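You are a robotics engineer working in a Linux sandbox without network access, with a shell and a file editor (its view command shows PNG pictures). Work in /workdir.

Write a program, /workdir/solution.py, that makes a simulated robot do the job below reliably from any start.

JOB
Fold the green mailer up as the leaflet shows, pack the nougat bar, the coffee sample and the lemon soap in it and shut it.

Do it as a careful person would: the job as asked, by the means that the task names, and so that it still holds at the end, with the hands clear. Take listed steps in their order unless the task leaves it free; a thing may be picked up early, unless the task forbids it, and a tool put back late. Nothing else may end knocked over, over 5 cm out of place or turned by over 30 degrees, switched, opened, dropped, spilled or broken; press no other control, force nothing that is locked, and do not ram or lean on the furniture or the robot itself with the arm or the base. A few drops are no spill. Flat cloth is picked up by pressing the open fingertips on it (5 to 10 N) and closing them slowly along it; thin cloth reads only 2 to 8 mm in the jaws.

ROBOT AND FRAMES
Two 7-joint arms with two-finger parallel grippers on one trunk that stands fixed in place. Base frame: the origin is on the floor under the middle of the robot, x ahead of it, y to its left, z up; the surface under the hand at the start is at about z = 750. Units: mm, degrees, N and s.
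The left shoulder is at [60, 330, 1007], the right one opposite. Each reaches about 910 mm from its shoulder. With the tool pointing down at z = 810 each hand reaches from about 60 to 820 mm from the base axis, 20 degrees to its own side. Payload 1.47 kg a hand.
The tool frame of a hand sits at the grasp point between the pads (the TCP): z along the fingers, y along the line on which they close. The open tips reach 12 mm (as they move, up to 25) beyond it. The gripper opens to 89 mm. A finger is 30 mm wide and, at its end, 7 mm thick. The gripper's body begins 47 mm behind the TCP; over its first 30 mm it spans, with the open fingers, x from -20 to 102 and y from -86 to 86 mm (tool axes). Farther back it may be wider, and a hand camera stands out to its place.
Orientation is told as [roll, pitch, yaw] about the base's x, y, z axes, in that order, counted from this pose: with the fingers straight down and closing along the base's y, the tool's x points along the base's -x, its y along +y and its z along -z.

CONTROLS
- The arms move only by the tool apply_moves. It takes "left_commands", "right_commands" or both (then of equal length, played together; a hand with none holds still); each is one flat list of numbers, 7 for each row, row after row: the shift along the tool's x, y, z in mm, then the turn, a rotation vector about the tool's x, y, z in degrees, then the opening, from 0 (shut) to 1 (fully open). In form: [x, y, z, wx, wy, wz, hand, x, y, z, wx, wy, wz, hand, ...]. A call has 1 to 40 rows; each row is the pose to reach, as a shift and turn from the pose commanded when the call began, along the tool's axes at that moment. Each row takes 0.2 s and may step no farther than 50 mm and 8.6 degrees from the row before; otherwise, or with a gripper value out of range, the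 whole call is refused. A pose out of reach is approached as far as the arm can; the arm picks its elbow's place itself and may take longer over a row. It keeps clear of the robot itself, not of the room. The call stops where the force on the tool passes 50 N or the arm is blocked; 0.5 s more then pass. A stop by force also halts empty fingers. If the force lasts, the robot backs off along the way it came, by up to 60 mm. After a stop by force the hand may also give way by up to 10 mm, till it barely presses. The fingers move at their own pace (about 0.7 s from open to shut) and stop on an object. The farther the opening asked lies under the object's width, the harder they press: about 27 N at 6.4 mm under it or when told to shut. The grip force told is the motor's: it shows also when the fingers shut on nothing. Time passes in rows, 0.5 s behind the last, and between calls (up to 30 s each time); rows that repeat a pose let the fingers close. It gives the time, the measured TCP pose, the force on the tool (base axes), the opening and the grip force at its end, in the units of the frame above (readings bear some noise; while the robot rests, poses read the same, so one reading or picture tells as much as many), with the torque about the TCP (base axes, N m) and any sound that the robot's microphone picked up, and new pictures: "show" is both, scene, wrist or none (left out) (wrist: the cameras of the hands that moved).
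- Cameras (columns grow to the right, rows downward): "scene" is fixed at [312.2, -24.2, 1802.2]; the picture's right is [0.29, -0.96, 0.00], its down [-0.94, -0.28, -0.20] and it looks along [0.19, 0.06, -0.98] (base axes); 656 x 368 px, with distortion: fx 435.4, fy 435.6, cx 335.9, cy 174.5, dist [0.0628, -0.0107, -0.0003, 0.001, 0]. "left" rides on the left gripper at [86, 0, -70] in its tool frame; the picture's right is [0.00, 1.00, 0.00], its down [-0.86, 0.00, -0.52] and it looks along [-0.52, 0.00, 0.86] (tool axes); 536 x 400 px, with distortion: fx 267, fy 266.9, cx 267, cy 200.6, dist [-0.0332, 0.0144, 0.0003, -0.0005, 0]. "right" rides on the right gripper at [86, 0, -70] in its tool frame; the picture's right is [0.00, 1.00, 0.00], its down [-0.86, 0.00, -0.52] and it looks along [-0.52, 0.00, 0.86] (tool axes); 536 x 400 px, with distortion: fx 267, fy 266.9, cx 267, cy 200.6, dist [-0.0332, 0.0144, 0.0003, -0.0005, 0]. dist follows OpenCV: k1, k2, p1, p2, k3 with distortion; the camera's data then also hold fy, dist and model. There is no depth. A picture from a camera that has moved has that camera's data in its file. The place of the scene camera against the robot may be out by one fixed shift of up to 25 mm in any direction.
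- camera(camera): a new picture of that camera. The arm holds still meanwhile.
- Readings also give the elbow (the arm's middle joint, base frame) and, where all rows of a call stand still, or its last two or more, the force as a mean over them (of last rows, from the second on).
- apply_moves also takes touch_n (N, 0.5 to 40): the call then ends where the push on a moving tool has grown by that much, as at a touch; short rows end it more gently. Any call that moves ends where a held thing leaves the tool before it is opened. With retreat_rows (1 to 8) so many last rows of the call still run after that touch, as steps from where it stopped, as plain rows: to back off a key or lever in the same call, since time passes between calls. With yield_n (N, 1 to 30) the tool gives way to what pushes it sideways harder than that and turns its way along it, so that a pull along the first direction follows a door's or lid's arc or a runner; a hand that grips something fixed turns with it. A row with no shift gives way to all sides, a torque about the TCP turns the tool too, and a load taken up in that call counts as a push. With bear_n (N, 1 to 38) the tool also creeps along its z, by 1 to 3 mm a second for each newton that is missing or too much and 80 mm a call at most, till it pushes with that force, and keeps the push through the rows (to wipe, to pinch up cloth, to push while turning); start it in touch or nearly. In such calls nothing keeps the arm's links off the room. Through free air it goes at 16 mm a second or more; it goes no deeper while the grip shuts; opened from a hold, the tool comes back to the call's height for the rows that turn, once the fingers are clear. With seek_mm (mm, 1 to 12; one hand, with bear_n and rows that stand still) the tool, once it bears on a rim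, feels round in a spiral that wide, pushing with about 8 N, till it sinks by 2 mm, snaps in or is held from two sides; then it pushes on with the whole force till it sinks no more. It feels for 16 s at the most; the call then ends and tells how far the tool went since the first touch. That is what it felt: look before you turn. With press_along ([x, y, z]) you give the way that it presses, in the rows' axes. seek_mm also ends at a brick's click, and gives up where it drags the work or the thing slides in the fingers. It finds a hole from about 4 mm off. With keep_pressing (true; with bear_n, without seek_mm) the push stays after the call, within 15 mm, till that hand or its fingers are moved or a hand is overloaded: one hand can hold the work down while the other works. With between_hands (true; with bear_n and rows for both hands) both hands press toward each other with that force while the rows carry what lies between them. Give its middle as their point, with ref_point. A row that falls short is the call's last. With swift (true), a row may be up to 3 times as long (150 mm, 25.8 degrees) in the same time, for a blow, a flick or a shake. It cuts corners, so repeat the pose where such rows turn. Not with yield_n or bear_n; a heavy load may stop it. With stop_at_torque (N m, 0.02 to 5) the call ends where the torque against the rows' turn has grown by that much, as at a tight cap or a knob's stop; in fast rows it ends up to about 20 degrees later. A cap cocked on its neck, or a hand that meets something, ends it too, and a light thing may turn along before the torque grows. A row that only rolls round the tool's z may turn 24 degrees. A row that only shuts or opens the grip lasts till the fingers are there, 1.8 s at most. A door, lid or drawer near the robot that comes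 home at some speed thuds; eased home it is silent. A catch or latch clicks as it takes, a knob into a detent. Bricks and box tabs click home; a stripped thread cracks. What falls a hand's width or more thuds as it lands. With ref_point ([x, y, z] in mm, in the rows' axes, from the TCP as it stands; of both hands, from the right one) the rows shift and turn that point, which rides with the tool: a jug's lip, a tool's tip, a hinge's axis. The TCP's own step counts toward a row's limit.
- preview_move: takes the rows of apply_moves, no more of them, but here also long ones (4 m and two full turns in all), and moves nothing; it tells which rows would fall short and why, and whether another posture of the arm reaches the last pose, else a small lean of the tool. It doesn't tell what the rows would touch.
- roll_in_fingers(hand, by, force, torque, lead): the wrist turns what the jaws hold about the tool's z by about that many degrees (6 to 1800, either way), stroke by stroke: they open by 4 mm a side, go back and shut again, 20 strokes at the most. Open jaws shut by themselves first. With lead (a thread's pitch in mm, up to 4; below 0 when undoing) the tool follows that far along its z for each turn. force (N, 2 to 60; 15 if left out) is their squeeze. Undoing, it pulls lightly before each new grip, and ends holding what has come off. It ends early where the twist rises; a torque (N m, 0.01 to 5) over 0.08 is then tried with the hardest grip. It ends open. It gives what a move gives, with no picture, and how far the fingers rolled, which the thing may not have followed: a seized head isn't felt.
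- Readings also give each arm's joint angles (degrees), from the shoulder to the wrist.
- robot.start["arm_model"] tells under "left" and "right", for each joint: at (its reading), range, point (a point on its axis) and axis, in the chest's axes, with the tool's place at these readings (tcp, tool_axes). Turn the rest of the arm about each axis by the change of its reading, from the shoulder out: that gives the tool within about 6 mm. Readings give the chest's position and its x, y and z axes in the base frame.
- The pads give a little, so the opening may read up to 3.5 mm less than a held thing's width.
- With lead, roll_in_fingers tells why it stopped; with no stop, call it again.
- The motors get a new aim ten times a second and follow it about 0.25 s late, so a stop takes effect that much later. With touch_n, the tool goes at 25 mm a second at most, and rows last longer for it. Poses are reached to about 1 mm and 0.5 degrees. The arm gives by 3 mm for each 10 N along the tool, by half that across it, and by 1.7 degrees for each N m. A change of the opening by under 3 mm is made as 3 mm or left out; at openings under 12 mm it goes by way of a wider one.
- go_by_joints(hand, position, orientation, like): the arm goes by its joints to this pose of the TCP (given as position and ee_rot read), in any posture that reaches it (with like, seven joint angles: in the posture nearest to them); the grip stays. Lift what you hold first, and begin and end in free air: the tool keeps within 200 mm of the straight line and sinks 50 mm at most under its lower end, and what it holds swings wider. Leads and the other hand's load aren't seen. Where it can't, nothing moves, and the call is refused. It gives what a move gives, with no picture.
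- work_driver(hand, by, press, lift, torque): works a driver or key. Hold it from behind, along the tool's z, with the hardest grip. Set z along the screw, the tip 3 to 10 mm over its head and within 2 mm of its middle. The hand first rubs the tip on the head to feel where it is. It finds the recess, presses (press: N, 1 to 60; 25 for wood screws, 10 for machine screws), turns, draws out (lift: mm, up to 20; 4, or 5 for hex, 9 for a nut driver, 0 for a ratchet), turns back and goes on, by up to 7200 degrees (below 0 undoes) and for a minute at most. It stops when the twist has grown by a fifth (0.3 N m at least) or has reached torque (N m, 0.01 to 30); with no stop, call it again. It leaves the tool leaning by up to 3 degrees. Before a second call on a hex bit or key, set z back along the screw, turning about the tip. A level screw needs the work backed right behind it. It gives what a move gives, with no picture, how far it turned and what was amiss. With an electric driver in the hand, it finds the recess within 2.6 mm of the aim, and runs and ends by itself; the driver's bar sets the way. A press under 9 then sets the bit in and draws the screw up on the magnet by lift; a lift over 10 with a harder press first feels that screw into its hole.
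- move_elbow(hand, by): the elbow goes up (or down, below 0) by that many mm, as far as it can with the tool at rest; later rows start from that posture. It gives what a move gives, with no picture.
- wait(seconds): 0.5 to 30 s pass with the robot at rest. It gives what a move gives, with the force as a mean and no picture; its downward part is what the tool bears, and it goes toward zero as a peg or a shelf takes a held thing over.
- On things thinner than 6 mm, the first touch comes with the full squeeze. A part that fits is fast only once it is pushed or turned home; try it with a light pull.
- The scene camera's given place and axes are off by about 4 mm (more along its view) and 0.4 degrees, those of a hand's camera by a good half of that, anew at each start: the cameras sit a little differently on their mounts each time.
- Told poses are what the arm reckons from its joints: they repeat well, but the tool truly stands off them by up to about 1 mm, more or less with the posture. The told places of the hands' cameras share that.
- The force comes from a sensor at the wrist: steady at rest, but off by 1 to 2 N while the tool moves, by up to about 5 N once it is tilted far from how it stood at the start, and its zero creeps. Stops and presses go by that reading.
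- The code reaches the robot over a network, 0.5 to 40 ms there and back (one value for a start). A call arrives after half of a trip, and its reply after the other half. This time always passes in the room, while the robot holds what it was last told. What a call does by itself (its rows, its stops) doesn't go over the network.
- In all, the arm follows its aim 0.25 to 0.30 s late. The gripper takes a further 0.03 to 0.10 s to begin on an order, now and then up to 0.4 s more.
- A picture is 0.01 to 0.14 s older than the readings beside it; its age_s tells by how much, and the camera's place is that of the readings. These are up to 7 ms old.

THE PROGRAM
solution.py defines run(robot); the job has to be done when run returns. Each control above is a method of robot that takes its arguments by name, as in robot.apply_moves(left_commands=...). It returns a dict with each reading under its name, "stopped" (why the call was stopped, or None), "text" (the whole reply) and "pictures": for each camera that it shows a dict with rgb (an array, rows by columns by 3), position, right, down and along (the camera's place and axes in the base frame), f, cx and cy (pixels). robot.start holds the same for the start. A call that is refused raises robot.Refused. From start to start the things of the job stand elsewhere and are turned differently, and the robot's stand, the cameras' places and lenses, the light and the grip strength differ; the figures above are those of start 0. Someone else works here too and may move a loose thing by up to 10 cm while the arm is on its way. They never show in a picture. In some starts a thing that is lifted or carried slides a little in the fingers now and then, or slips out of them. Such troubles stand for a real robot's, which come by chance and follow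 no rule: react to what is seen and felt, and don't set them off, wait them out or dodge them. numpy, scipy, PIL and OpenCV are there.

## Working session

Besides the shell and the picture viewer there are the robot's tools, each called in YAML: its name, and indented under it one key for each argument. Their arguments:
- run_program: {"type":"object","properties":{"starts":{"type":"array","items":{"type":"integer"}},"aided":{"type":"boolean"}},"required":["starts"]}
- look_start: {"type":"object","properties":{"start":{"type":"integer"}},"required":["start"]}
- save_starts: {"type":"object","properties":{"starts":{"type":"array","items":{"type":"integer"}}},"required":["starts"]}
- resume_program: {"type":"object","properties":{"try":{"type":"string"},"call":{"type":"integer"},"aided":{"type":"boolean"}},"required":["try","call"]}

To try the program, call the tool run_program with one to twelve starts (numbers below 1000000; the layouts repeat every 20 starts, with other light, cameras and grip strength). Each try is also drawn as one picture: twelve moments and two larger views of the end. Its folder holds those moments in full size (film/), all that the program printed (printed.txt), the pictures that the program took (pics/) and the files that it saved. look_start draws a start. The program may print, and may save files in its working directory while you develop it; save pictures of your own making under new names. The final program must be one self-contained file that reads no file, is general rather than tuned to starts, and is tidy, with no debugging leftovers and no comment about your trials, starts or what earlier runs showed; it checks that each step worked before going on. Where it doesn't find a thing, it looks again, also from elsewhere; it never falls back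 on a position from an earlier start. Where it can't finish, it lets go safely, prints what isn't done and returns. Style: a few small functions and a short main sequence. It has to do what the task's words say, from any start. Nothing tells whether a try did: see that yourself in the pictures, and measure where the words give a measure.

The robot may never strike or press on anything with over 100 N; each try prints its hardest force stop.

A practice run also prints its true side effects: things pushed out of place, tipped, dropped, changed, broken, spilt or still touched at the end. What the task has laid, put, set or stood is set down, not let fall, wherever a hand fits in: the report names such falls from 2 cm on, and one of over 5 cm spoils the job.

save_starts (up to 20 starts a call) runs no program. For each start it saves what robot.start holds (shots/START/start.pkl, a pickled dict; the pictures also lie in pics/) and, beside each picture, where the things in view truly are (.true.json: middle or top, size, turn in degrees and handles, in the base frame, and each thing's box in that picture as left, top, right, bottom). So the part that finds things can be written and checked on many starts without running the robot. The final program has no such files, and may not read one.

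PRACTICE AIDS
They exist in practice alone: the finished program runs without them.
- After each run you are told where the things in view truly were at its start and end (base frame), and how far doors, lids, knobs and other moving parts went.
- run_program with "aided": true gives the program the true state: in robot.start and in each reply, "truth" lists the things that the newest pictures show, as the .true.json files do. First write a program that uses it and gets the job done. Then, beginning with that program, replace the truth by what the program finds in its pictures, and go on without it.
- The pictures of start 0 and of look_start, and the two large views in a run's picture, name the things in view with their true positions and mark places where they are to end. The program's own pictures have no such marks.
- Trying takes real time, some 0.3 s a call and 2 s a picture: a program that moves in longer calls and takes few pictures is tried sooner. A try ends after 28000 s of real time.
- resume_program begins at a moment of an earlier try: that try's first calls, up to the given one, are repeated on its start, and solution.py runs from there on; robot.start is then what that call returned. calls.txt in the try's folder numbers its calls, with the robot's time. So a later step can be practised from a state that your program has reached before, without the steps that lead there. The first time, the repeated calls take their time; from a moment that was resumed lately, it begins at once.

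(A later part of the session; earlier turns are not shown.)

run_program:
  starts: [100,101,102,103,104,105,106,107,108,109]

```text
start 100: the program ran to its end; ended at 885 s after 367 calls; force stops 0; side effects: none; picture: runs/084_start100/film.png
truly, at the start (base frame, mm): green mailer middle [433.0, 37.0, 751.0], turned -125.0 degrees; nougat bar middle [454.0, 427.0, 767.0], turned -165.0 degrees; green mailer inside top [436.0, 35.0, 753.0], turned -125.0 degrees; coffee sample middle [655.0, -264.0, 767.0], turned 125.0 degrees; lemon soap middle [583.0, -322.0, 767.0], turned 134.0 degrees; right sample board middle [620.0, -292.0, 754.0], turned 129.0 degrees; green mailer right lid wing middle [519.0, -148.0, 751.0], turned to 0.0 degrees (shut 90.0, open 0.0); green mailer tuck flap middle [645.0, -109.0, 751.0], turned to -0.0 degrees (shut 90.0, open 0.0); green mailer left front ear middle [428.0, 182.0, 751.0], turned to -0.0 degrees (shut 90.0, open 0.0); green mailer left outer wall middle [503.0, 138.0, 751.0], turned to -0.0 degrees (shut 90.0, open 0.0); green mailer left wall top middle [521.0, 165.0, 751.0], turned to 0.0 degrees (shut 90.0, open 0.0); green mailer lid middle [577.0, -62.0, 751.0], turned to -0.0 degrees (shut 90.0, open 0.0); green mailer front wall middle [361.0, 87.0, 751.0], turned to 0.0 degrees (shut 90.0, open 0.0); green mailer left inner wall middle [539.0, 191.0, 751.0], turned to 0.0 degrees (shut 90.0, open 0.0); green mailer right back ear middle [438.0, -107.0, 751.0], turned to 0.0 degrees (shut 90.0, open 0.0); green mailer left back ear middle [570.0, 84.0, 751.0], turned to 0.0 degrees (shut 90.0, open 0.0)
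truly, at the end (base frame, mm): green mailer right wall top middle [402.0, -93.0, 809.0], turned to 92.3 degrees (shut 90.0, open 0.0); green mailer left wall top middle [401.0, 88.0, 810.0], turned to 86.8 degrees (shut 90.0, open 0.0); green mailer right outer wall middle [402.0, -96.0, 781.0], turned to 89.5 degrees (shut 90.0, open 0.0); green mailer left outer wall middle [401.0, 91.0, 781.0], turned to 89.5 degrees (shut 90.0, open 0.0); green mailer right lid wing middle [401.0, -82.0, 787.0], turned to 96.2 degrees (shut 90.0, open 0.0); green mailer right inner wall middle [402.0, -89.0, 781.0], turned to 87.0 degrees (shut 90.0, open 0.0); green mailer left lid wing middle [400.0, 76.0, 787.0], turned to 99.2 degrees (shut 90.0, open 0.0); green mailer left inner wall middle [401.0, 84.0, 781.0], turned to 92.5 degrees (shut 90.0, open 0.0); left sample board middle [455.0, 427.0, 754.0], turned -168.0 degrees; right sample board middle [620.0, -293.0, 754.0], turned 129.0 degrees; green mailer lid middle [402.0, -3.0, 808.0], turned to 89.9 degrees (shut 90.0, open 0.0); green mailer back wall middle [460.0, -2.0, 781.0], turned to 91.2 degrees (shut 90.0, open 0.0); green mailer tuck flap middle [345.0, -3.0, 782.0], turned to 89.7 degrees (shut 90.0, open 0.0); green mailer front wall middle [342.0, -3.0, 780.0], turned to 89.2 degrees (shut 90.0, open 0.0)
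truly, parts that move: green mailer right lid wing turns from 90 (shut) to 0 (open) degrees: 0 at the start, 0 to 166.1 on the way, 96.2 at the end; green mailer tuck flap turns from 90 (shut) to 0 (open) degrees: -0 at the start, -2.2 to 116.5 on the way, 89.7 at the end; green mailer left front ear turns from 90 (shut) to 0 (open) degrees: -0 at the start, -75.2 to 158.3 on the way, 89.5 at the end; green mailer left outer wall turns from 90 (shut) to 0 (open) degrees: -0 at the start, -0 to 90.5 on the way, 89.5 at the end; green mailer left wall top turns from 90 (shut) to 0 (open) degrees: 0 at the start, 0 to 92 on the way, 86.8 at the end; green mailer lid turns from 90 (shut) to 0 (open) degrees: -0 at the start, -70.1 to 89.9 on the way, 89.9 at the end; green mailer front wall turns from 90 (shut) to 0 (open) degrees: 0 at the start, 0 to 161.6 on the way, 89.2 at the end; green mailer left inner wall turns from 90 (shut) to 0 (open) degrees: 0 at the start, 0 to 124.3 on the way, 92.5 at the end
pack: the lemon soap is not in the tray

start 101: the program ran to its end; ended at 877 s after 350 calls; force stops 1, the hardest at 55 N; side effects: none; picture: runs/084_start101/film.png
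truly, at the start (base frame, mm): green mailer middle [401.0, 0.0, 751.0], turned -90.0 degrees; nougat bar middle [548.0, 311.0, 767.0], turned -42.0 degrees; green mailer inside top [405.0, 0.0, 753.0], turned -90.0 degrees; coffee sample middle [522.0, -328.0, 767.0], turned -6.0 degrees; lemon soap middle [524.0, -236.0, 767.0], turned 3.0 degrees; green mailer right inner wall middle [401.0, -186.0, 751.0], turned to 0.0 degrees (shut 90.0, open 0.0); green mailer right wall top middle [401.0, -154.0, 751.0], turned to 0.0 degrees (shut 90.0, open 0.0); green mailer right outer wall middle [401.0, -122.0, 751.0], turned to -0.0 degrees (shut 90.0, open 0.0); green mailer right back ear middle [488.0, -116.0, 751.0], turned to 0.0 degrees (shut 90.0, open 0.0); green mailer left outer wall middle [401.0, 123.0, 751.0], turned to -0.0 degrees (shut 90.0, open 0.0); green mailer left wall top middle [402.0, 155.0, 751.0], turned to 0.0 degrees (shut 90.0, open 0.0); green mailer left front ear middle [315.0, 117.0, 751.0], turned to -0.0 degrees (shut 90.0, open 0.0); green mailer left inner wall middle [402.0, 187.0, 751.0], turned to 0.0 degrees (shut 90.0, open 0.0); green mailer right front ear middle [314.0, -116.0, 751.0], turned to -0.0 degrees (shut 90.0, open 0.0); right sample board middle [523.0, -283.0, 754.0], turned -2.0 degrees; green mailer left back ear middle [488.0, 116.0, 751.0], turned to 0.0 degrees (shut 90.0, open 0.0)
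truly, at the end (base frame, mm): green mailer right wall top middle [400.0, -92.0, 810.0], turned to 85.9 degrees (shut 90.0, open 0.0); green mailer left wall top middle [402.0, 88.0, 810.0], turned to 85.2 degrees (shut 90.0, open 0.0); right sample board middle [524.0, -283.0, 754.0], turned -2.0 degrees; left sample board middle [548.0, 311.0, 754.0], turned -45.0 degrees; green mailer right outer wall middle [400.0, -96.0, 781.0], turned to 89.5 degrees (shut 90.0, open 0.0); green mailer left outer wall middle [402.0, 91.0, 781.0], turned to 89.5 degrees (shut 90.0, open 0.0); green mailer right lid wing middle [400.0, -82.0, 788.0], turned to 96.6 degrees (shut 90.0, open 0.0); green mailer right inner wall middle [400.0, -88.0, 781.0], turned to 93.4 degrees (shut 90.0, open 0.0); green mailer left lid wing middle [401.0, 77.0, 788.0], turned to 96.6 degrees (shut 90.0, open 0.0); green mailer left inner wall middle [401.0, 84.0, 782.0], turned to 94.1 degrees (shut 90.0, open 0.0); green mailer lid middle [401.0, -2.0, 809.0], turned to 88.8 degrees (shut 90.0, open 0.0); green mailer back wall middle [459.0, -2.0, 781.0], turned to 91.3 degrees (shut 90.0, open 0.0); green mailer tuck flap middle [344.0, -2.0, 784.0], turned to 90.7 degrees (shut 90.0, open 0.0); green mailer front wall middle [342.0, -2.0, 780.0], turned to 89.1 degrees (shut 90.0, open 0.0)
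truly, parts that move: green mailer right inner wall turns from 90 (shut) to 0 (open) degrees: 0 at the start, 0 to 135.6 on the way, 93.4 at the end; green mailer right wall top turns from 90 (shut) to 0 (open) degrees: 0 at the start, 0 to 90 on the way, 85.9 at the end; green mailer right outer wall turns from 90 (shut) to 0 (open) degrees: -0 at the start, -0 to 90.6 on the way, 89.5 at the end; green mailer right back ear turns from 90 (shut) to 0 (open) degrees: 0 at the start, -78.1 to 157.6 on the way, 89.5 at the end; green mailer left outer wall turns from 90 (shut) to 0 (open) degrees: -0 at the start, -0 to 90.5 on the way, 89.5 at the end; green mailer left wall top turns from 90 (shut) to 0 (open) degrees: 0 at the start, 0 to 90 on the way, 85.2 at the end; green mailer left front ear turns from 90 (shut) to 0 (open) degrees: -0 at the start, -77.5 to 159.3 on the way, 89.5 at the end; green mailer left inner wall turns from 90 (shut) to 0 (open) degrees: 0 at the start, 0 to 124.5 on the way, 94.1 at the end

start 102: the program ran to its end; ended at 876 s after 353 calls; force stops 0; side effects: none; picture: runs/084_start102/film.png
truly, at the start (base frame, mm): green mailer middle [397.0, 13.0, 751.0], turned -89.0 degrees; nougat bar middle [477.0, 359.0, 767.0], turned -48.0 degrees; green mailer inside top [401.0, 13.0, 753.0], turned -89.0 degrees; coffee sample middle [454.0, -311.0, 767.0], turned -43.0 degrees; lemon soap middle [512.0, -239.0, 767.0], turned -34.0 degrees; green mailer right inner wall middle [400.0, -173.0, 751.0], turned to 0.0 degrees (shut 90.0, open 0.0); green mailer right wall top middle [400.0, -142.0, 751.0], turned to 0.0 degrees (shut 90.0, open 0.0); right sample board middle [483.0, -276.0, 754.0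], turned -39.0 degrees; green mailer left back ear middle [482.0, 131.0, 751.0], turned to 0.0 degrees (shut 90.0, open 0.0); green mailer left outer wall middle [395.0, 136.0, 751.0], turned to -0.0 degrees (shut 90.0, open 0.0); green mailer left wall top middle [395.0, 168.0, 751.0], turned to 0.0 degrees (shut 90.0, open 0.0); green mailer right outer wall middle [399.0, -109.0, 751.0], turned to -0.0 degrees (shut 90.0, open 0.0); green mailer left inner wall middle [394.0, 200.0, 751.0], turned to 0.0 degrees (shut 90.0, open 0.0); green mailer right back ear middle [486.0, -101.0, 751.0], turned to 0.0 degrees (shut 90.0, open 0.0); green mailer right front ear middle [312.0, -104.0, 751.0], turned to -0.0 degrees (shut 90.0, open 0.0); green mailer back wall middle [485.0, 15.0, 751.0], turned to -0.0 degrees (shut 90.0, open 0.0)
truly, at the end (base frame, mm): right sample board middle [483.0, -276.0, 754.0], turned -39.0 degrees; green mailer left wall top middle [401.0, 90.0, 810.0], turned to 88.8 degrees (shut 90.0, open 0.0); green mailer right wall top middle [401.0, -90.0, 810.0], turned to 85.3 degrees (shut 90.0, open 0.0); left sample board middle [477.0, 359.0, 754.0], turned -51.0 degrees; green mailer left outer wall middle [401.0, 94.0, 781.0], turned to 89.5 degrees (shut 90.0, open 0.0); green mailer right outer wall middle [401.0, -93.0, 781.0], turned to 89.5 degrees (shut 90.0, open 0.0); green mailer left lid wing middle [401.0, 80.0, 788.0], turned to 96.7 degrees (shut 90.0, open 0.0); green mailer right lid wing middle [401.0, -80.0, 788.0], turned to 96.1 degrees (shut 90.0, open 0.0); green mailer right inner wall middle [401.0, -86.0, 782.0], turned to 94.0 degrees (shut 90.0, open 0.0); green mailer left inner wall middle [401.0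, 87.0, 781.0], turned to 90.5 degrees (shut 90.0, open 0.0); green mailer lid middle [402.0, 0.0, 809.0], turned to 89.3 degrees (shut 90.0, open 0.0); green mailer back wall middle [460.0, 0.0, 781.0], turned to 91.2 degrees (shut 90.0, open 0.0); green mailer tuck flap middle [345.0, 0.0, 783.0], turned to 90.3 degrees (shut 90.0, open 0.0); green mailer front wall middle [342.0, 0.0, 780.0], turned to 89.2 degrees (shut 90.0, open 0.0); mailer leaflet middle [778.0, 71.0, 883.0], turned -91.0 degrees
truly, parts that move: green mailer right inner wall turns from 90 (shut) to 0 (open) degrees: 0 at the start, 0 to 133.6 on the way, 94 at the end; green mailer right wall top turns from 90 (shut) to 0 (open) degrees: 0 at the start, 0 to 90.8 on the way, 85.3 at the end; green mailer left back ear turns from 90 (shut) to 0 (open) degrees: 0 at the start, -78.2 to 158.5 on the way, 89.5 at the end; green mailer left outer wall turns from 90 (shut) to 0 (open) degrees: -0 at the start, -0 to 90.5 on the way, 89.5 at the end; green mailer left wall top turns from 90 (shut) to 0 (open) degrees: 0 at the start, 0 to 92.2 on the way, 88.8 at the end; green mailer right outer wall turns from 90 (shut) to 0 (open) degrees: -0 at the start, -0.1 to 90.6 on the way, 89.5 at the end; green mailer left inner wall turns from 90 (shut) to 0 (open) degrees: 0 at the start, 0 to 121.4 on the way, 90.5 at the end; green mailer right back ear turns from 90 (shut) to 0 (open) degrees: 0 at the start, -78.2 to 155.8 on the way, 89.5 at the end

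start 103: the program ran to its end; ended at 942 s after 385 calls; force stops 1, the hardest at 50 N; side effects: none; picture: runs/084_start103/film.png
truly, at the start (base frame, mm): green mailer middle [473.0, 60.0, 751.0], turned -96.0 degrees; nougat bar middle [563.0, 379.0, 767.0], turned -112.0 degrees; green mailer inside top [477.0, 60.0, 753.0], turned -96.0 degrees; coffee sample middle [548.0, -242.0, 767.0], turned -128.0 degrees; lemon soap middle [624.0, -293.0, 767.0], turned -119.0 degrees; green mailer left front ear middle [398.0, 184.0, 751.0], turned to -0.0 degrees (shut 90.0, open 0.0); green mailer left outer wall middle [485.0, 182.0, 751.0], turned to -0.0 degrees (shut 90.0, open 0.0); green mailer left wall top middle [488.0, 214.0, 751.0], turned to 0.0 degrees (shut 90.0, open 0.0); green mailer front wall middle [386.0, 69.0, 751.0], turned to 0.0 degrees (shut 90.0, open 0.0); green mailer left inner wall middle [491.0, 246.0, 751.0], turned to 0.0 degrees (shut 90.0, open 0.0); green mailer left back ear middle [571.0, 167.0, 751.0], turned to 0.0 degrees (shut 90.0, open 0.0); green mailer back wall middle [561.0, 51.0, 751.0], turned to -0.0 degrees (shut 90.0, open 0.0); green mailer right front ear middle [376.0, -47.0, 751.0], turned to -0.0 degrees (shut 90.0, open 0.0); green mailer right outer wall middle [461.0, -62.0, 751.0], turned to -0.0 degrees (shut 90.0, open 0.0); green mailer left lid wing middle [658.0, 146.0, 751.0], turned to 0.0 degrees (shut 90.0, open 0.0); green mailer lid middle [647.0, 43.0, 751.0], turned to -0.0 degrees (shut 90.0, open 0.0)
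truly, at the end (base frame, mm): green mailer middle [403.0, -4.0, 751.0], turned -90.0 degrees; green mailer right wall top middle [403.0, -94.0, 810.0], turned to 86.6 degrees (shut 90.0, open 0.0); green mailer left wall top middle [403.0, 86.0, 810.0], turned to 84.7 degrees (shut 90.0, open 0.0); green mailer right outer wall middle [403.0, -98.0, 781.0], turned to 89.5 degrees (shut 90.0, open 0.0); green mailer right lid wing middle [403.0, -83.0, 788.0], turned to 98.5 degrees (shut 90.0, open 0.0); green mailer right inner wall middle [403.0, -90.0, 781.0], turned to 92.6 degrees (shut 90.0, open 0.0); green mailer left outer wall middle [403.0, 90.0, 781.0], turned to 89.5 degrees (shut 90.0, open 0.0); right sample board middle [586.0, -267.0, 754.0], turned -124.0 degrees; green mailer left inner wall middle [403.0, 82.0, 782.0], turned to 94.6 degrees (shut 90.0, open 0.0); green mailer left lid wing middle [403.0, 74.0, 788.0], turned to 99.6 degrees (shut 90.0, open 0.0); left sample board middle [563.0, 379.0, 754.0], turned -115.0 degrees; green mailer lid middle [404.0, -4.0, 809.0], turned to 89.7 degrees (shut 90.0, open 0.0); green mailer back wall middle [462.0, -4.0, 781.0], turned to 91.2 degrees (shut 90.0, open 0.0); green mailer tuck flap middle [347.0, -4.0, 782.0], turned to 89.9 degrees (shut 90.0, open 0.0); green mailer front wall middle [344.0, -4.0, 780.0], turned to 89.2 degrees (shut 90.0, open 0.0)
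truly, parts that move: green mailer left front ear turns from 90 (shut) to 0 (open) degrees: -0 at the start, -78.2 to 156.6 on the way, 89.5 at the end; green mailer left outer wall turns from 90 (shut) to 0 (open) degrees: -0 at the start, -0 to 90.6 on the way, 89.5 at the end; green mailer left wall top turns from 90 (shut) to 0 (open) degrees: 0 at the start, 0 to 90.2 on the way, 84.7 at the end; green mailer front wall turns from 90 (shut) to 0 (open) degrees: 0 at the start, 0 to 161.7 on the way, 89.2 at the end; green mailer left inner wall turns from 90 (shut) to 0 (open) degrees: 0 at the start, 0 to 134 on the way, 94.6 at the end; green mailer left back ear turns from 90 (shut) to 0 (open) degrees: 0 at the start, -77.2 to 157.1 on the way, 89.5 at the end; green mailer back wall turns from 90 (shut) to 0 (open) degrees: -0 at the start, -0 to 162.6 on the way, 91.2 at the end; green mailer right front ear turns from 90 (shut) to 0 (open) degrees: -0 at the start, -78.2 to 155.5 on the way, 89.5 at the end
fold_ears: stopped in row 28 (left hand): the force on the tool passed its limit at 50 N (the readings are from after the stop); the commanded pose is now the measured one
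pack: the lemon soap is not in the tray

start 104: the program ran to its end; ended at 863 s after 351 calls; force stops 0; side effects: none; picture: runs/084_start104/film.png
truly, at the start (base frame, mm): green mailer middle [495.0, 72.0, 751.0], turned -56.0 degrees; nougat bar middle [657.0, 424.0, 767.0], turned -16.0 degrees; green mailer inside top [498.0, 74.0, 753.0], turned -56.0 degrees; coffee sample middle [544.0, -314.0, 767.0], turned -38.0 degrees; lemon soap middle [595.0, -238.0, 767.0], turned -29.0 degrees; green mailer left outer wall middle [427.0, 174.0, 751.0], turned to -0.0 degrees (shut 90.0, open 0.0); green mailer left wall top middle [409.0, 201.0, 751.0], turned to 0.0 degrees (shut 90.0, open 0.0); green mailer left inner wall middle [391.0, 227.0, 751.0], turned to 0.0 degrees (shut 90.0, open 0.0); green mailer left back ear middle [502.0, 217.0, 751.0], turned to 0.0 degrees (shut 90.0, open 0.0); green mailer left front ear middle [358.0, 120.0, 751.0], turned to -0.0 degrees (shut 90.0, open 0.0); green mailer right front ear middle [487.0, -73.0, 751.0], turned to -0.0 degrees (shut 90.0, open 0.0); green mailer back wall middle [568.0, 121.0, 751.0], turned to -0.0 degrees (shut 90.0, open 0.0); right sample board middle [569.0, -277.0, 754.0], turned -34.0 degrees; green mailer front wall middle [422.0, 23.0, 751.0], turned to 0.0 degrees (shut 90.0, open 0.0); green mailer left lid wing middle [583.0, 256.0, 751.0], turned to 0.0 degrees (shut 90.0, open 0.0); green mailer right inner wall middle [599.0, -83.0, 751.0], turned to 0.0 degrees (shut 90.0, open 0.0)
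truly, at the end (base frame, mm): green mailer right wall top middle [400.0, -92.0, 810.0], turned to 86.3 degrees (shut 90.0, open 0.0); green mailer left wall top middle [401.0, 88.0, 810.0], turned to 86.4 degrees (shut 90.0, open 0.0); right sample board middle [570.0, -282.0, 754.0], turned -34.0 degrees; green mailer right outer wall middle [400.0, -95.0, 781.0], turned to 89.5 degrees (shut 90.0, open 0.0); green mailer left outer wall middle [401.0, 92.0, 781.0], turned to 89.5 degrees (shut 90.0, open 0.0); green mailer right lid wing middle [399.0, -81.0, 788.0], turned to 98.1 degrees (shut 90.0, open 0.0); green mailer right inner wall middle [400.0, -88.0, 781.0], turned to 93.0 degrees (shut 90.0, open 0.0); green mailer left lid wing middle [400.0, 77.0, 788.0], turned to 98.5 degrees (shut 90.0, open 0.0); green mailer left inner wall middle [401.0, 85.0, 781.0], turned to 92.9 degrees (shut 90.0, open 0.0); green mailer lid middle [401.0, -2.0, 810.0], turned to 88.8 degrees (shut 90.0, open 0.0); green mailer back wall middle [459.0, -2.0, 781.0], turned to 91.1 degrees (shut 90.0, open 0.0); green mailer tuck flap middle [344.0, -1.0, 784.0], turned to 90.8 degrees (shut 90.0, open 0.0); green mailer front wall middle [341.0, -1.0, 780.0], turned to 89.3 degrees (shut 90.0, open 0.0); left sample board middle [658.0, 424.0, 754.0], turned -19.0 degrees
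truly, parts that move: green mailer left outer wall turns from 90 (shut) to 0 (open) degrees: -0 at the start, -0 to 90.5 on the way, 89.5 at the end; green mailer left wall top turns from 90 (shut) to 0 (open) degrees: 0 at the start, 0 to 91.6 on the way, 86.4 at the end; green mailer left inner wall turns from 90 (shut) to 0 (open) degrees: 0 at the start, 0 to 124 on the way, 92.9 at the end; green mailer left back ear turns from 90 (shut) to 0 (open) degrees: 0 at the start, -78.3 to 154.7 on the way, 89.5 at the end; green mailer left front ear turns from 90 (shut) to 0 (open) degrees: -0 at the start, -77.1 to 159.5 on the way, 89.5 at the end; green mailer right front ear turns from 90 (shut) to 0 (open) degrees: -0 at the start, -77.1 to 156.8 on the way, 89.5 at the end; green mailer back wall turns from 90 (shut) to 0 (open) degrees: -0 at the start, -0 to 162.9 on the way, 91.1 at the end; green mailer front wall turns from 90 (shut) to 0 (open) degrees: 0 at the start, 0 to 161.6 on the way, 89.3 at the end

start 105: the program ran to its end; ended at 1010 s after 439 calls; force stops 0; side effects: none; picture: runs/084_start105/film.png
truly, at the start (base frame, mm): green mailer middle [374.0, -45.0, 751.0], turned -73.0 degrees; nougat bar middle [554.0, 358.0, 767.0], turned -115.0 degrees; green mailer inside top [377.0, -44.0, 753.0], turned -73.0 degrees; coffee sample middle [410.0, -319.0, 767.0], turned 179.0 degrees; lemon soap middle [415.0, -410.0, 767.0], turned -172.0 degrees; green mailer left back ear middle [424.0, 91.0, 751.0], turned to 0.0 degrees (shut 90.0, open 0.0); green mailer left outer wall middle [339.0, 73.0, 751.0], turned to -0.0 degrees (shut 90.0, open 0.0); green mailer left wall top middle [329.0, 104.0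, 751.0], turned to 0.0 degrees (shut 90.0, open 0.0); green mailer left inner wall middle [320.0, 134.0, 751.0], turned to 0.0 degrees (shut 90.0, open 0.0); green mailer left lid wing middle [512.0, 104.0, 751.0], turned to 0.0 degrees (shut 90.0, open 0.0); green mailer left front ear middle [257.0, 42.0, 751.0], turned to -0.0 degrees (shut 90.0, open 0.0); right sample board middle [413.0, -363.0, 754.0], turned -177.0 degrees; green mailer back wall middle [458.0, -20.0, 751.0], turned to -0.0 degrees (shut 90.0, open 0.0); green mailer right inner wall middle [427.0, -224.0, 751.0], turned to 0.0 degrees (shut 90.0, open 0.0); green mailer right wall top middle [418.0, -193.0, 751.0], turned to 0.0 degrees (shut 90.0, open 0.0); green mailer right front ear middle [324.0, -181.0, 751.0], turned to -0.0 degrees (shut 90.0, open 0.0)
truly, at the end (base frame, mm): green mailer middle [387.0, -96.0, 751.0], turned -69.0 degrees; nougat bar middle [389.0, -101.0, 762.0], turned -69.0 degrees; green mailer inside top [391.0, -94.0, 753.0], turned -69.0 degrees; coffee sample middle [404.0, -116.0, 780.0], turned -171.0 degrees; lemon soap middle [396.0, -219.0, 759.0], turned 22.0 degrees; green mailer right lid wing middle [487.0, -142.0, 870.0], turned to 96.3 degrees (shut 90.0, open 0.0); green mailer tuck flap middle [492.0, -55.0, 927.0], turned to 62.2 degrees (shut 90.0, open 0.0); green mailer right wall top middle [421.0, -180.0, 809.0], turned to 93.7 degrees (shut 90.0, open 0.0); green mailer right outer wall middle [422.0, -183.0, 781.0], turned to 89.5 degrees (shut 90.0, open 0.0); green mailer right inner wall middle [419.0, -176.0, 781.0], turned to 85.6 degrees (shut 90.0, open 0.0); green mailer lid middle [473.0, -62.0, 857.0], turned to -34.1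 degrees (shut 90.0, open 0.0); right sample board middle [413.0, -363.0, 754.0], turned -177.0 degrees; green mailer left lid wing middle [428.0, 6.0, 870.0], turned to 96.1 degrees (shut 90.0, open 0.0); green mailer front wall middle [332.0, -117.0, 780.0], turned to 89.8 degrees (shut 90.0, open 0.0); left sample board middle [554.0, 359.0, 754.0], turned -118.0 degrees; green mailer back wall middle [443.0, -74.0, 781.0], turned to 89.6 degrees (shut 90.0, open 0.0)
truly, parts that move: green mailer left back ear turns from 90 (shut) to 0 (open) degrees: 0 at the start, -78 to 157.3 on the way, 89.5 at the end; green mailer left outer wall turns from 90 (shut) to 0 (open) degrees: -0 at the start, -0 to 90.6 on the way, 89.5 at the end; green mailer left wall top turns from 90 (shut) to 0 (open) degrees: 0 at the start, 0 to 89.3 on the way, 84.1 at the end; green mailer left inner wall turns from 90 (shut) to 0 (open) degrees: 0 at the start, 0 to 136.7 on the way, 95.1 at the end; green mailer left lid wing turns from 90 (shut) to 0 (open) degrees: 0 at the start, -0.1 to 165.4 on the way, 96.1 at the end; green mailer left front ear turns from 90 (shut) to 0 (open) degrees: -0 at the start, -77.5 to 156.4 on the way, 89.5 at the end; green mailer back wall turns from 90 (shut) to 0 (open) degrees: -0 at the start, -0 to 162.8 on the way, 89.6 at the end; green mailer right inner wall turns from 90 (shut) to 0 (open) degrees: 0 at the start, 0 to 123.5 on the way, 85.6 at the end
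pack: the coffee sample is not in the tray
pack: the lemon soap is not in the tray
pack: the lemon soap is not in the tray
pack: the lemon soap is not in the tray
pack: the lemon soap is not in the tray
The job is not done: the lemon soap is not in the tray

start 106: the program ran to its end; ended at 869 s after 349 calls; force stops 0; side effects: none; picture: runs/084_start106/film.png
truly, at the start (base frame, mm): green mailer middle [421.0, 24.0, 751.0], turned -83.0 degrees; nougat bar middle [586.0, 359.0, 767.0], turned -164.0 degrees; green mailer inside top [425.0, 25.0, 753.0], turned -83.0 degrees; coffee sample middle [582.0, -306.0, 767.0], turned 167.0 degrees; lemon soap middle [568.0, -397.0, 767.0], turned 176.0 degrees; green mailer left back ear middle [492.0, 151.0, 751.0], turned to 0.0 degrees (shut 90.0, open 0.0); green mailer back wall middle [508.0, 36.0, 751.0], turned to -0.0 degrees (shut 90.0, open 0.0); green mailer left outer wall middle [405.0, 146.0, 751.0], turned to -0.0 degrees (shut 90.0, open 0.0); green mailer left lid wing middle [582.0, 150.0, 751.0], turned to 0.0 degrees (shut 90.0, open 0.0); green mailer left wall top middle [401.0, 178.0, 751.0], turned to 0.0 degrees (shut 90.0, open 0.0); green mailer lid middle [594.0, 47.0, 751.0], turned to -0.0 degrees (shut 90.0, open 0.0); green mailer left inner wall middle [397.0, 209.0, 751.0], turned to 0.0 degrees (shut 90.0, open 0.0); green mailer right inner wall middle [445.0, -161.0, 751.0], turned to 0.0 degrees (shut 90.0, open 0.0); green mailer right wall top middle [441.0, -129.0, 751.0], turned to 0.0 degrees (shut 90.0, open 0.0); green mailer left front ear middle [320.0, 128.0, 751.0], turned to -0.0 degrees (shut 90.0, open 0.0); green mailer right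 outer wall middle [437.0, -97.0, 751.0], turned to -0.0 degrees (shut 90.0, open 0.0)
truly, at the end (base frame, mm): green mailer right wall top middle [399.0, -91.0, 810.0], turned to 85.0 degrees (shut 90.0, open 0.0); green mailer left wall top middle [402.0, 90.0, 810.0], turned to 87.7 degrees (shut 90.0, open 0.0); green mailer right outer wall middle [399.0, -94.0, 781.0], turned to 89.5 degrees (shut 90.0, open 0.0); green mailer left outer wall middle [402.0, 93.0, 781.0], turned to 89.5 degrees (shut 90.0, open 0.0); green mailer right lid wing middle [398.0, -80.0, 788.0], turned to 96.4 degrees (shut 90.0, open 0.0); green mailer left lid wing middle [401.0, 79.0, 788.0], turned to 96.8 degrees (shut 90.0, open 0.0); green mailer right inner wall middle [399.0, -87.0, 782.0], turned to 94.3 degrees (shut 90.0, open 0.0); green mailer left inner wall middle [402.0, 86.0, 781.0], turned to 91.6 degrees (shut 90.0, open 0.0); right sample board middle [577.0, -350.0, 754.0], turned 171.0 degrees; left sample board middle [587.0, 359.0, 754.0], turned -167.0 degrees; green mailer lid middle [401.0, 0.0, 809.0], turned to 89.5 degrees (shut 90.0, open 0.0); green mailer back wall middle [459.0, -1.0, 781.0], turned to 91.2 degrees (shut 90.0, open 0.0); green mailer tuck flap middle [344.0, 1.0, 783.0], turned to 90.1 degrees (shut 90.0, open 0.0); green mailer front wall middle [341.0, 1.0, 780.0], turned to 89.2 degrees (shut 90.0, open 0.0)
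truly, parts that move: green mailer left back ear turns from 90 (shut) to 0 (open) degrees: 0 at the start, -78.8 to 155.8 on the way, 89.5 at the end; green mailer back wall turns from 90 (shut) to 0 (open) degrees: -0 at the start, -0 to 163.1 on the way, 91.2 at the end; green mailer left outer wall turns from 90 (shut) to 0 (open) degrees: -0 at the start, -0 to 90.6 on the way, 89.5 at the end; green mailer left lid wing turns from 90 (shut) to 0 (open) degrees: 0 at the start, -0.1 to 166 on the way, 96.8 at the end; green mailer left wall top turns from 90 (shut) to 0 (open) degrees: 0 at the start, 0 to 91.2 on the way, 87.7 at the end; green mailer lid turns from 90 (shut) to 0 (open) degrees: -0 at the start, -73.4 to 89.5 on the way, 89.5 at the end; green mailer left inner wall turns from 90 (shut) to 0 (open) degrees: 0 at the start, 0 to 134.4 on the way, 91.6 at the end; green mailer right inner wall turns from 90 (shut) to 0 (open) degrees: 0 at the start, 0 to 121.4 on the way, 94.3 at the end

start 107: the program ran to its end; ended at 936 s after 398 calls; force stops 0; side effects: none; picture: runs/084_start107/film.png
truly, at the start (base frame, mm): green mailer middle [430.0, -49.0, 751.0], turned -91.0 degrees; nougat bar middle [425.0, 345.0, 767.0], turned -65.0 degrees; green mailer inside top [434.0, -49.0, 753.0], turned -91.0 degrees; coffee sample middle [410.0, -419.0, 767.0], turned -102.0 degrees; lemon soap middle [501.0, -432.0, 767.0], turned -93.0 degrees; green mailer left outer wall middle [432.0, 74.0, 751.0], turned to -0.0 degrees (shut 90.0, open 0.0); green mailer left wall top middle [433.0, 106.0, 751.0], turned to 0.0 degrees (shut 90.0, open 0.0); green mailer left back ear middle [519.0, 66.0, 751.0], turned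 to 0.0 degrees (shut 90.0, open 0.0); green mailer left inner wall middle [433.0, 138.0, 751.0], turned to 0.0 degrees (shut 90.0, open 0.0); green mailer left front ear middle [345.0, 68.0, 751.0], turned to -0.0 degrees (shut 90.0, open 0.0); green mailer back wall middle [519.0, -50.0, 751.0], turned to -0.0 degrees (shut 90.0, open 0.0); green mailer left lid wing middle [607.0, 52.0, 751.0], turned to 0.0 degrees (shut 90.0, open 0.0); green mailer front wall middle [343.0, -48.0, 751.0], turned to 0.0 degrees (shut 90.0, open 0.0); green mailer right inner wall middle [428.0, -236.0, 751.0], turned to 0.0 degrees (shut 90.0, open 0.0); green mailer right wall top middle [428.0, -204.0, 751.0], turned to 0.0 degrees (shut 90.0, open 0.0); green mailer lid middle [605.0, -51.0, 751.0], turned to -0.0 degrees (shut 90.0, open 0.0)
truly, at the end (base frame, mm): green mailer middle [399.0, -2.0, 751.0], turned -92.0 degrees; green mailer right wall top middle [396.0, -92.0, 810.0], turned to 84.9 degrees (shut 90.0, open 0.0); green mailer left wall top middle [401.0, 88.0, 810.0], turned to 87.1 degrees (shut 90.0, open 0.0); left sample board middle [425.0, 345.0, 754.0], turned -68.0 degrees; green mailer right outer wall middle [396.0, -95.0, 781.0], turned to 89.5 degrees (shut 90.0, open 0.0); green mailer left outer wall middle [401.0, 92.0, 781.0], turned to 89.5 degrees (shut 90.0, open 0.0); green mailer right lid wing middle [396.0, -80.0, 788.0], turned to 99.9 degrees (shut 90.0, open 0.0); green mailer right inner wall middle [396.0, -88.0, 782.0], turned to 94.4 degrees (shut 90.0, open 0.0); green mailer left lid wing middle [400.0, 77.0, 788.0], turned to 99.4 degrees (shut 90.0, open 0.0); green mailer left inner wall middle [401.0, 84.0, 781.0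], turned to 92.2 degrees (shut 90.0, open 0.0); right sample board middle [455.0, -426.0, 754.0], turned -98.0 degrees; green mailer lid middle [399.0, -2.0, 809.0], turned to 88.8 degrees (shut 90.0, open 0.0); green mailer back wall middle [457.0, -3.0, 781.0], turned to 91.2 degrees (shut 90.0, open 0.0); green mailer tuck flap middle [342.0, 0.0, 784.0], turned to 90.8 degrees (shut 90.0, open 0.0); green mailer front wall middle [339.0, 0.0, 780.0], turned to 89.1 degrees (shut 90.0, open 0.0)
truly, parts that move: green mailer left outer wall turns from 90 (shut) to 0 (open) degrees: -0 at the start, -0.1 to 90.6 on the way, 89.5 at the end; green mailer left wall top turns from 90 (shut) to 0 (open) degrees: 0 at the start, 0 to 90.5 on the way, 87.1 at the end; green mailer left back ear turns from 90 (shut) to 0 (open) degrees: 0 at the start, -78.6 to 155.9 on the way, 89.5 at the end; green mailer left inner wall turns from 90 (shut) to 0 (open) degrees: 0 at the start, 0 to 135.4 on the way, 92.2 at the end; green mailer left front ear turns from 90 (shut) to 0 (open) degrees: -0 at the start, -77.9 to 156.2 on the way, 89.5 at the end; green mailer back wall turns from 90 (shut) to 0 (open) degrees: -0 at the start, -0 to 163 on the way, 91.2 at the end; green mailer left lid wing turns from 90 (shut) to 0 (open) degrees: 0 at the start, -0.4 to 170.4 on the way, 99.4 at the end; green mailer front wall turns from 90 (shut) to 0 (open) degrees: 0 at the start, 0 to 161.8 on the way, 89.1 at the end
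pack: the lemon soap is not in the tray
pack: the lemon soap is not in the tray

start 108: the program ran to its end; ended at 906 s after 372 calls; force stops 0; side effects: none; picture: runs/084_start108/film.png
truly, at the start (base frame, mm): green mailer middle [415.0, 31.0, 751.0], turned -76.0 degrees; nougat bar middle [558.0, 364.0, 767.0], turned 176.0 degrees; green mailer inside top [419.0, 32.0, 753.0], turned -76.0 degrees; coffee sample middle [626.0, -290.0, 767.0], turned 152.0 degrees; lemon soap middle [589.0, -374.0, 767.0], turned 161.0 degrees; green mailer left outer wall middle [386.0, 150.0, 751.0], turned to -0.0 degrees (shut 90.0, open 0.0); green mailer left front ear middle [303.0, 123.0, 751.0], turned to -0.0 degrees (shut 90.0, open 0.0); green mailer left wall top middle [378.0, 181.0, 751.0], turned to 0.0 degrees (shut 90.0, open 0.0); green mailer front wall middle [330.0, 10.0, 751.0], turned to 0.0 degrees (shut 90.0, open 0.0); green mailer left back ear middle [471.0, 165.0, 751.0], turned to 0.0 degrees (shut 90.0, open 0.0); green mailer left inner wall middle [370.0, 212.0, 751.0], turned to 0.0 degrees (shut 90.0, open 0.0); green mailer back wall middle [501.0, 52.0, 751.0], turned to -0.0 degrees (shut 90.0, open 0.0); green mailer right inner wall middle [460.0, -150.0, 751.0], turned to 0.0 degrees (shut 90.0, open 0.0); green mailer right wall top middle [453.0, -119.0, 751.0], turned to 0.0 degrees (shut 90.0, open 0.0); green mailer right outer wall middle [445.0, -88.0, 751.0], turned to -0.0 degrees (shut 90.0, open 0.0); green mailer right front ear middle [359.0, -103.0, 751.0], turned to -0.0 degrees (shut 90.0, open 0.0)
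truly, at the end (base frame, mm): green mailer right wall top middle [399.0, -96.0, 810.0], turned to 86.6 degrees (shut 90.0, open 0.0); green mailer left wall top middle [402.0, 84.0, 810.0], turned to 85.4 degrees (shut 90.0, open 0.0); green mailer right outer wall middle [398.0, -99.0, 781.0], turned to 89.5 degrees (shut 90.0, open 0.0); green mailer right lid wing middle [398.0, -85.0, 788.0], turned to 96.6 degrees (shut 90.0, open 0.0); green mailer right inner wall middle [399.0, -92.0, 781.0], turned to 92.6 degrees (shut 90.0, open 0.0); green mailer left outer wall middle [402.0, 88.0, 781.0], turned to 89.5 degrees (shut 90.0, open 0.0); green mailer left lid wing middle [401.0, 74.0, 788.0], turned to 96.6 degrees (shut 90.0, open 0.0); green mailer left inner wall middle [402.0, 80.0, 782.0], turned to 93.9 degrees (shut 90.0, open 0.0); left sample board middle [559.0, 364.0, 754.0], turned 173.0 degrees; right sample board middle [609.0, -331.0, 754.0], turned 156.0 degrees; green mailer lid middle [400.0, -6.0, 809.0], turned to 89.6 degrees (shut 90.0, open 0.0); green mailer back wall middle [459.0, -7.0, 781.0], turned to 91.1 degrees (shut 90.0, open 0.0); green mailer tuck flap middle [344.0, -5.0, 783.0], turned to 90.0 degrees (shut 90.0, open 0.0); green mailer front wall middle [341.0, -5.0, 780.0], turned to 89.3 degrees (shut 90.0, open 0.0)
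truly, parts that move: green mailer left outer wall turns from 90 (shut) to 0 (open) degrees: -0 at the start, -0 to 90.5 on the way, 89.5 at the end; green mailer left front ear turns from 90 (shut) to 0 (open) degrees: -0 at the start, -78.1 to 156.1 on the way, 89.5 at the end; green mailer left wall top turns from 90 (shut) to 0 (open) degrees: 0 at the start, 0 to 90.2 on the way, 85.4 at the end; green mailer front wall turns from 90 (shut) to 0 (open) degrees: 0 at the start, 0 to 161.8 on the way, 89.3 at the end; green mailer left back ear turns from 90 (shut) to 0 (open) degrees: 0 at the start, -78.3 to 158.5 on the way, 89.5 at the end; green mailer left inner wall turns from 90 (shut) to 0 (open) degrees: 0 at the start, 0 to 122.2 on the way, 93.9 at the end; green mailer back wall turns from 90 (shut) to 0 (open) degrees: -0 at the start, -0 to 162.9 on the way, 91.1 at the end; green mailer right inner wall turns from 90 (shut) to 0 (open) degrees: 0 at the start, 0 to 135.2 on the way, 92.6 at the end
pack: the coffee sample is not in the tray

start 109: the program ran to its end; ended at 909 s after 369 calls; force stops 0; side effects: none; picture: runs/084_start109/film.png
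truly, at the start (base frame, mm): green mailer middle [445.0, 29.0, 751.0], turned -70.0 degrees; nougat bar middle [620.0, 418.0, 767.0], turned -64.0 degrees; green mailer inside top [449.0, 31.0, 753.0], turned -70.0 degrees; coffee sample middle [537.0, -358.0, 767.0], turned 38.0 degrees; lemon soap middle [475.0, -290.0, 767.0], turned 47.0 degrees; green mailer left outer wall middle [403.0, 144.0, 751.0], turned to -0.0 degrees (shut 90.0, open 0.0); green mailer left back ear middle [487.0, 168.0, 751.0], turned to 0.0 degrees (shut 90.0, open 0.0); green mailer left wall top middle [392.0, 175.0, 751.0], turned to 0.0 degrees (shut 90.0, open 0.0); green mailer left inner wall middle [381.0, 205.0, 751.0], turned to 0.0 degrees (shut 90.0, open 0.0); green mailer back wall middle [528.0, 60.0, 751.0], turned to -0.0 degrees (shut 90.0, open 0.0); green mailer left front ear middle [324.0, 109.0, 751.0], turned to -0.0 degrees (shut 90.0, open 0.0); green mailer right front ear middle [403.0, -109.0, 751.0], turned to -0.0 degrees (shut 90.0, open 0.0); green mailer right inner wall middle [509.0, -146.0, 751.0], turned to 0.0 degrees (shut 90.0, open 0.0); green mailer left lid wing middle [574.0, 187.0, 751.0], turned to 0.0 degrees (shut 90.0, open 0.0); green mailer right wall top middle [498.0, -116.0, 751.0], turned to 0.0 degrees (shut 90.0, open 0.0); green mailer front wall middle [362.0, -1.0, 751.0], turned to 0.0 degrees (shut 90.0, open 0.0)
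truly, at the end (base frame, mm): green mailer left wall top middle [403.0, 91.0, 810.0], turned to 85.9 degrees (shut 90.0, open 0.0); green mailer right wall top middle [399.0, -90.0, 810.0], turned to 84.0 degrees (shut 90.0, open 0.0); right sample board middle [507.0, -325.0, 754.0], turned 42.0 degrees; green mailer left outer wall middle [403.0, 94.0, 781.0], turned to 89.5 degrees (shut 90.0, open 0.0); green mailer right outer wall middle [398.0, -93.0, 781.0], turned to 89.5 degrees (shut 90.0, open 0.0); green mailer left lid wing middle [402.0, 80.0, 788.0], turned to 96.7 degrees (shut 90.0, open 0.0); green mailer right lid wing middle [398.0, -79.0, 788.0], turned to 96.7 degrees (shut 90.0, open 0.0); green mailer left inner wall middle [403.0, 87.0, 781.0], turned to 93.4 degrees (shut 90.0, open 0.0); green mailer right inner wall middle [399.0, -86.0, 782.0], turned to 95.3 degrees (shut 90.0, open 0.0); green mailer lid middle [401.0, 0.0, 810.0], turned to 88.6 degrees (shut 90.0, open 0.0); left sample board middle [620.0, 418.0, 754.0], turned -67.0 degrees; green mailer back wall middle [459.0, -1.0, 781.0], turned to 91.2 degrees (shut 90.0, open 0.0); green mailer tuck flap middle [344.0, 2.0, 784.0], turned to 90.9 degrees (shut 90.0, open 0.0); green mailer front wall middle [341.0, 2.0, 780.0], turned to 89.2 degrees (shut 90.0, open 0.0)
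truly, parts that move: green mailer left outer wall turns from 90 (shut) to 0 (open) degrees: -0 at the start, -0 to 90.6 on the way, 89.5 at the end; green mailer left back ear turns from 90 (shut) to 0 (open) degrees: 0 at the start, -78.5 to 156 on the way, 89.5 at the end; green mailer left wall top turns from 90 (shut) to 0 (open) degrees: 0 at the start, 0 to 89.6 on the way, 85.9 at the end; green mailer left inner wall turns from 90 (shut) to 0 (open) degrees: 0 at the start, 0 to 136.2 on the way, 93.4 at the end; green mailer back wall turns from 90 (shut) to 0 (open) degrees: -0 at the start, -0 to 162.9 on the way, 91.2 at the end; green mailer left front ear turns from 90 (shut) to 0 (open) degrees: -0 at the start, -77.7 to 155.8 on the way, 89.5 at the end; green mailer right front ear turns from 90 (shut) to 0 (open) degrees: -0 at the start, -77.7 to 158.2 on the way, 89.5 at the end; green mailer right inner wall turns from 90 (shut) to 0 (open) degrees: 0 at the start, 0 to 123.1 on the way, 95.3 at the end
pack: the nougat bar is not in the tray
```

```bash
cd /workdir; ls runs/084_start105; ls runs/084_start105/pics | tail -30 | tr '\n' ' '; sed -n '305,420p' runs/084_start105/calls.txt | cut -c1-220
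```

```text
calls.txt
film
film.png
pics
printed.txt
solution.py
412_right.json 412_right.png 414_left.json 414_left.png 415_right.json 415_right.png 420_right.json 420_right.png 428_right.json 428_right.png 441_right.json 441_right.png 446_left.json 446_left.png 447_right.json 447_right.png 449_left.json 449_left.png 450_right.json 450_right.png 452_left.json 452_left.png 453_right.json 453_right.png 459_right.json 459_right.png 477_right.json 477_right.png 479_right.json 479_right.png 305 755.0 s apply_moves
306 755.8 s go_by_joints
307 756.9 s apply_moves
308 757.7 s apply_moves
309 760.8 s apply_moves
310 765.1 s go_by_joints
311 765.8 s apply_moves
312 766.6 s go_by_joints
313 768.1 s go_by_joints
314 773.9 s apply_moves
315 773.9 s camera
316 776.4 s apply_moves
317 776.4 s camera
318 777.8 s apply_moves
319 780.0 s apply_moves
320 782.6 s apply_moves
321 784.5 s apply_moves
322 793.0 s apply_moves
323 795.7 s apply_moves
324 798.5 s apply_moves
325 799.9 s apply_moves
326 800.0 s camera
327 803.0 s apply_moves
328 803.7 s go_by_joints
329 807.9 s go_by_joints
330 813.0 s apply_moves
331 813.0 s camera
332 814.6 s apply_moves
333 816.2 s apply_moves
334 818.6 s apply_moves
335 821.2 s apply_moves
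336 828.3 s apply_moves
337 830.1 s apply_moves
338 831.2 s apply_moves
339 831.2 s camera
340 833.1 s apply_moves
341 833.9 s apply_moves
342 834.6 s apply_moves
343 835.4 s go_by_joints
344 836.5 s apply_moves
345 837.2 s apply_moves
346 839.6 s apply_moves
347 843.7 s go_by_joints
348 844.5 s apply_moves
349 845.2 s go_by_joints
350 846.0 s go_by_joints
351 851.1 s apply_moves
352 851.1 s camera
353 853.6 s apply_moves
354 854.3 s go_by_joints
355 855.2 s go_by_joints
356 857.9 s apply_moves
357 857.9 s camera
358 857.9 s camera
359 860.9 s apply_moves
360 860.9 s camera
361 860.9 s camera
362 865.1 s apply_moves
363 865.1 s camera
364 865.1 s camera
365 866.1 s apply_moves
366 869.4 s go_by_joints
367 872.7 s go_by_joints
368 878.0 s apply_moves
369 878.1 s camera
370 879.6 s apply_moves
371 881.3 s apply_moves
372 883.2 s apply_moves
373 889.9 s apply_moves
374 897.2 s apply_moves
375 902.9 s apply_moves
376 902.9 s camera
377 904.7 s apply_moves
378 905.5 s apply_moves
379 906.2 s apply_moves
380 907.0 s go_by_joints
381 908.1 s apply_moves
382 908.8 s apply_moves
383 911.2 s apply_moves
384 915.4 s go_by_joints
385 916.1 s apply_moves
386 916.9 s go_by_joints
387 917.6 s go_by_joints
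388 923.9 s apply_moves
389 923.9 s camera
390 926.3 s apply_moves
391 927.1 s go_by_joints
392 928.0 s go_by_joints
393 930.8 s apply_moves
394 930.8 s camera
395 930.9 s camera
396 933.9 s apply_moves
397 933.9 s camera
398 934.0 s camera
399 938.1 s apply_moves
400 938.1 s camera
401 938.2 s camera
402 939.1 s apply_moves
403 942.5 s go_by_joints
404 945.8 s go_by_joints
405 951.9 s apply_moves
406 952.0 s camera
407 953.6 s apply_moves
408 955.2 s apply_moves
409 957.0 s apply_moves
410 964.0 s apply_moves
411 966.8 s apply_moves
412 967.9 s apply_moves
413 968.6 s apply_moves
414 969.4 s apply_moves
415 970.3 s go_by_joints
416 971.4 s apply_moves
417 972.2 s apply_moves
418 973.9 s apply_moves
419 974.8 s go_by_joints
420 975.5 s apply_moves
```

View /workdir/runs/084_start105/film.png

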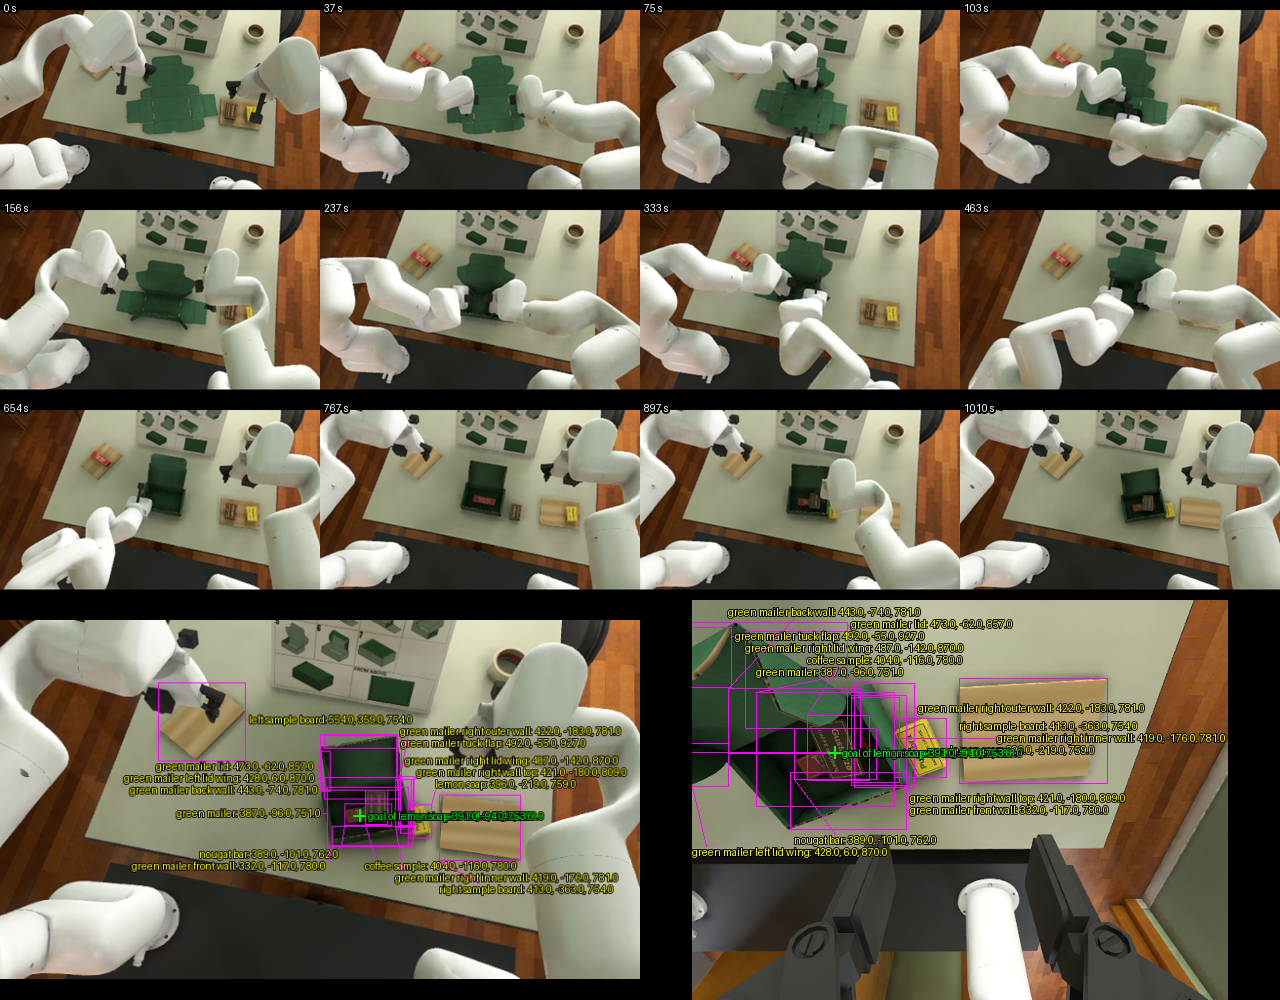

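```bash
cd /workdir; dev/M; for s in 100 103 107 108 109; do echo "## $s"; tail -130 runs/084_start$s/calls.txt | awk '{printf "%s:%s:%s ", $1,$2,substr($4,1,1)} END{print ""}' | cut -c1-50; done
```

```text
## 100
238:569.1:a 239:571.2:g 240:573.3:g 241:579.3:a 24
## 103
256:628.3:c 257:630.0:a 258:632.2:g 259:634.3:g 26
## 107
269:660.5:g 270:662.7:g 271:668.0:a 272:668.7:a 27
## 108
243:582.4:a 244:583.1:a 245:589.5:a 246:596.8:a 24
## 109
240:588.8:a 241:590.9:g 242:593.1:g 243:598.9:a 24
```

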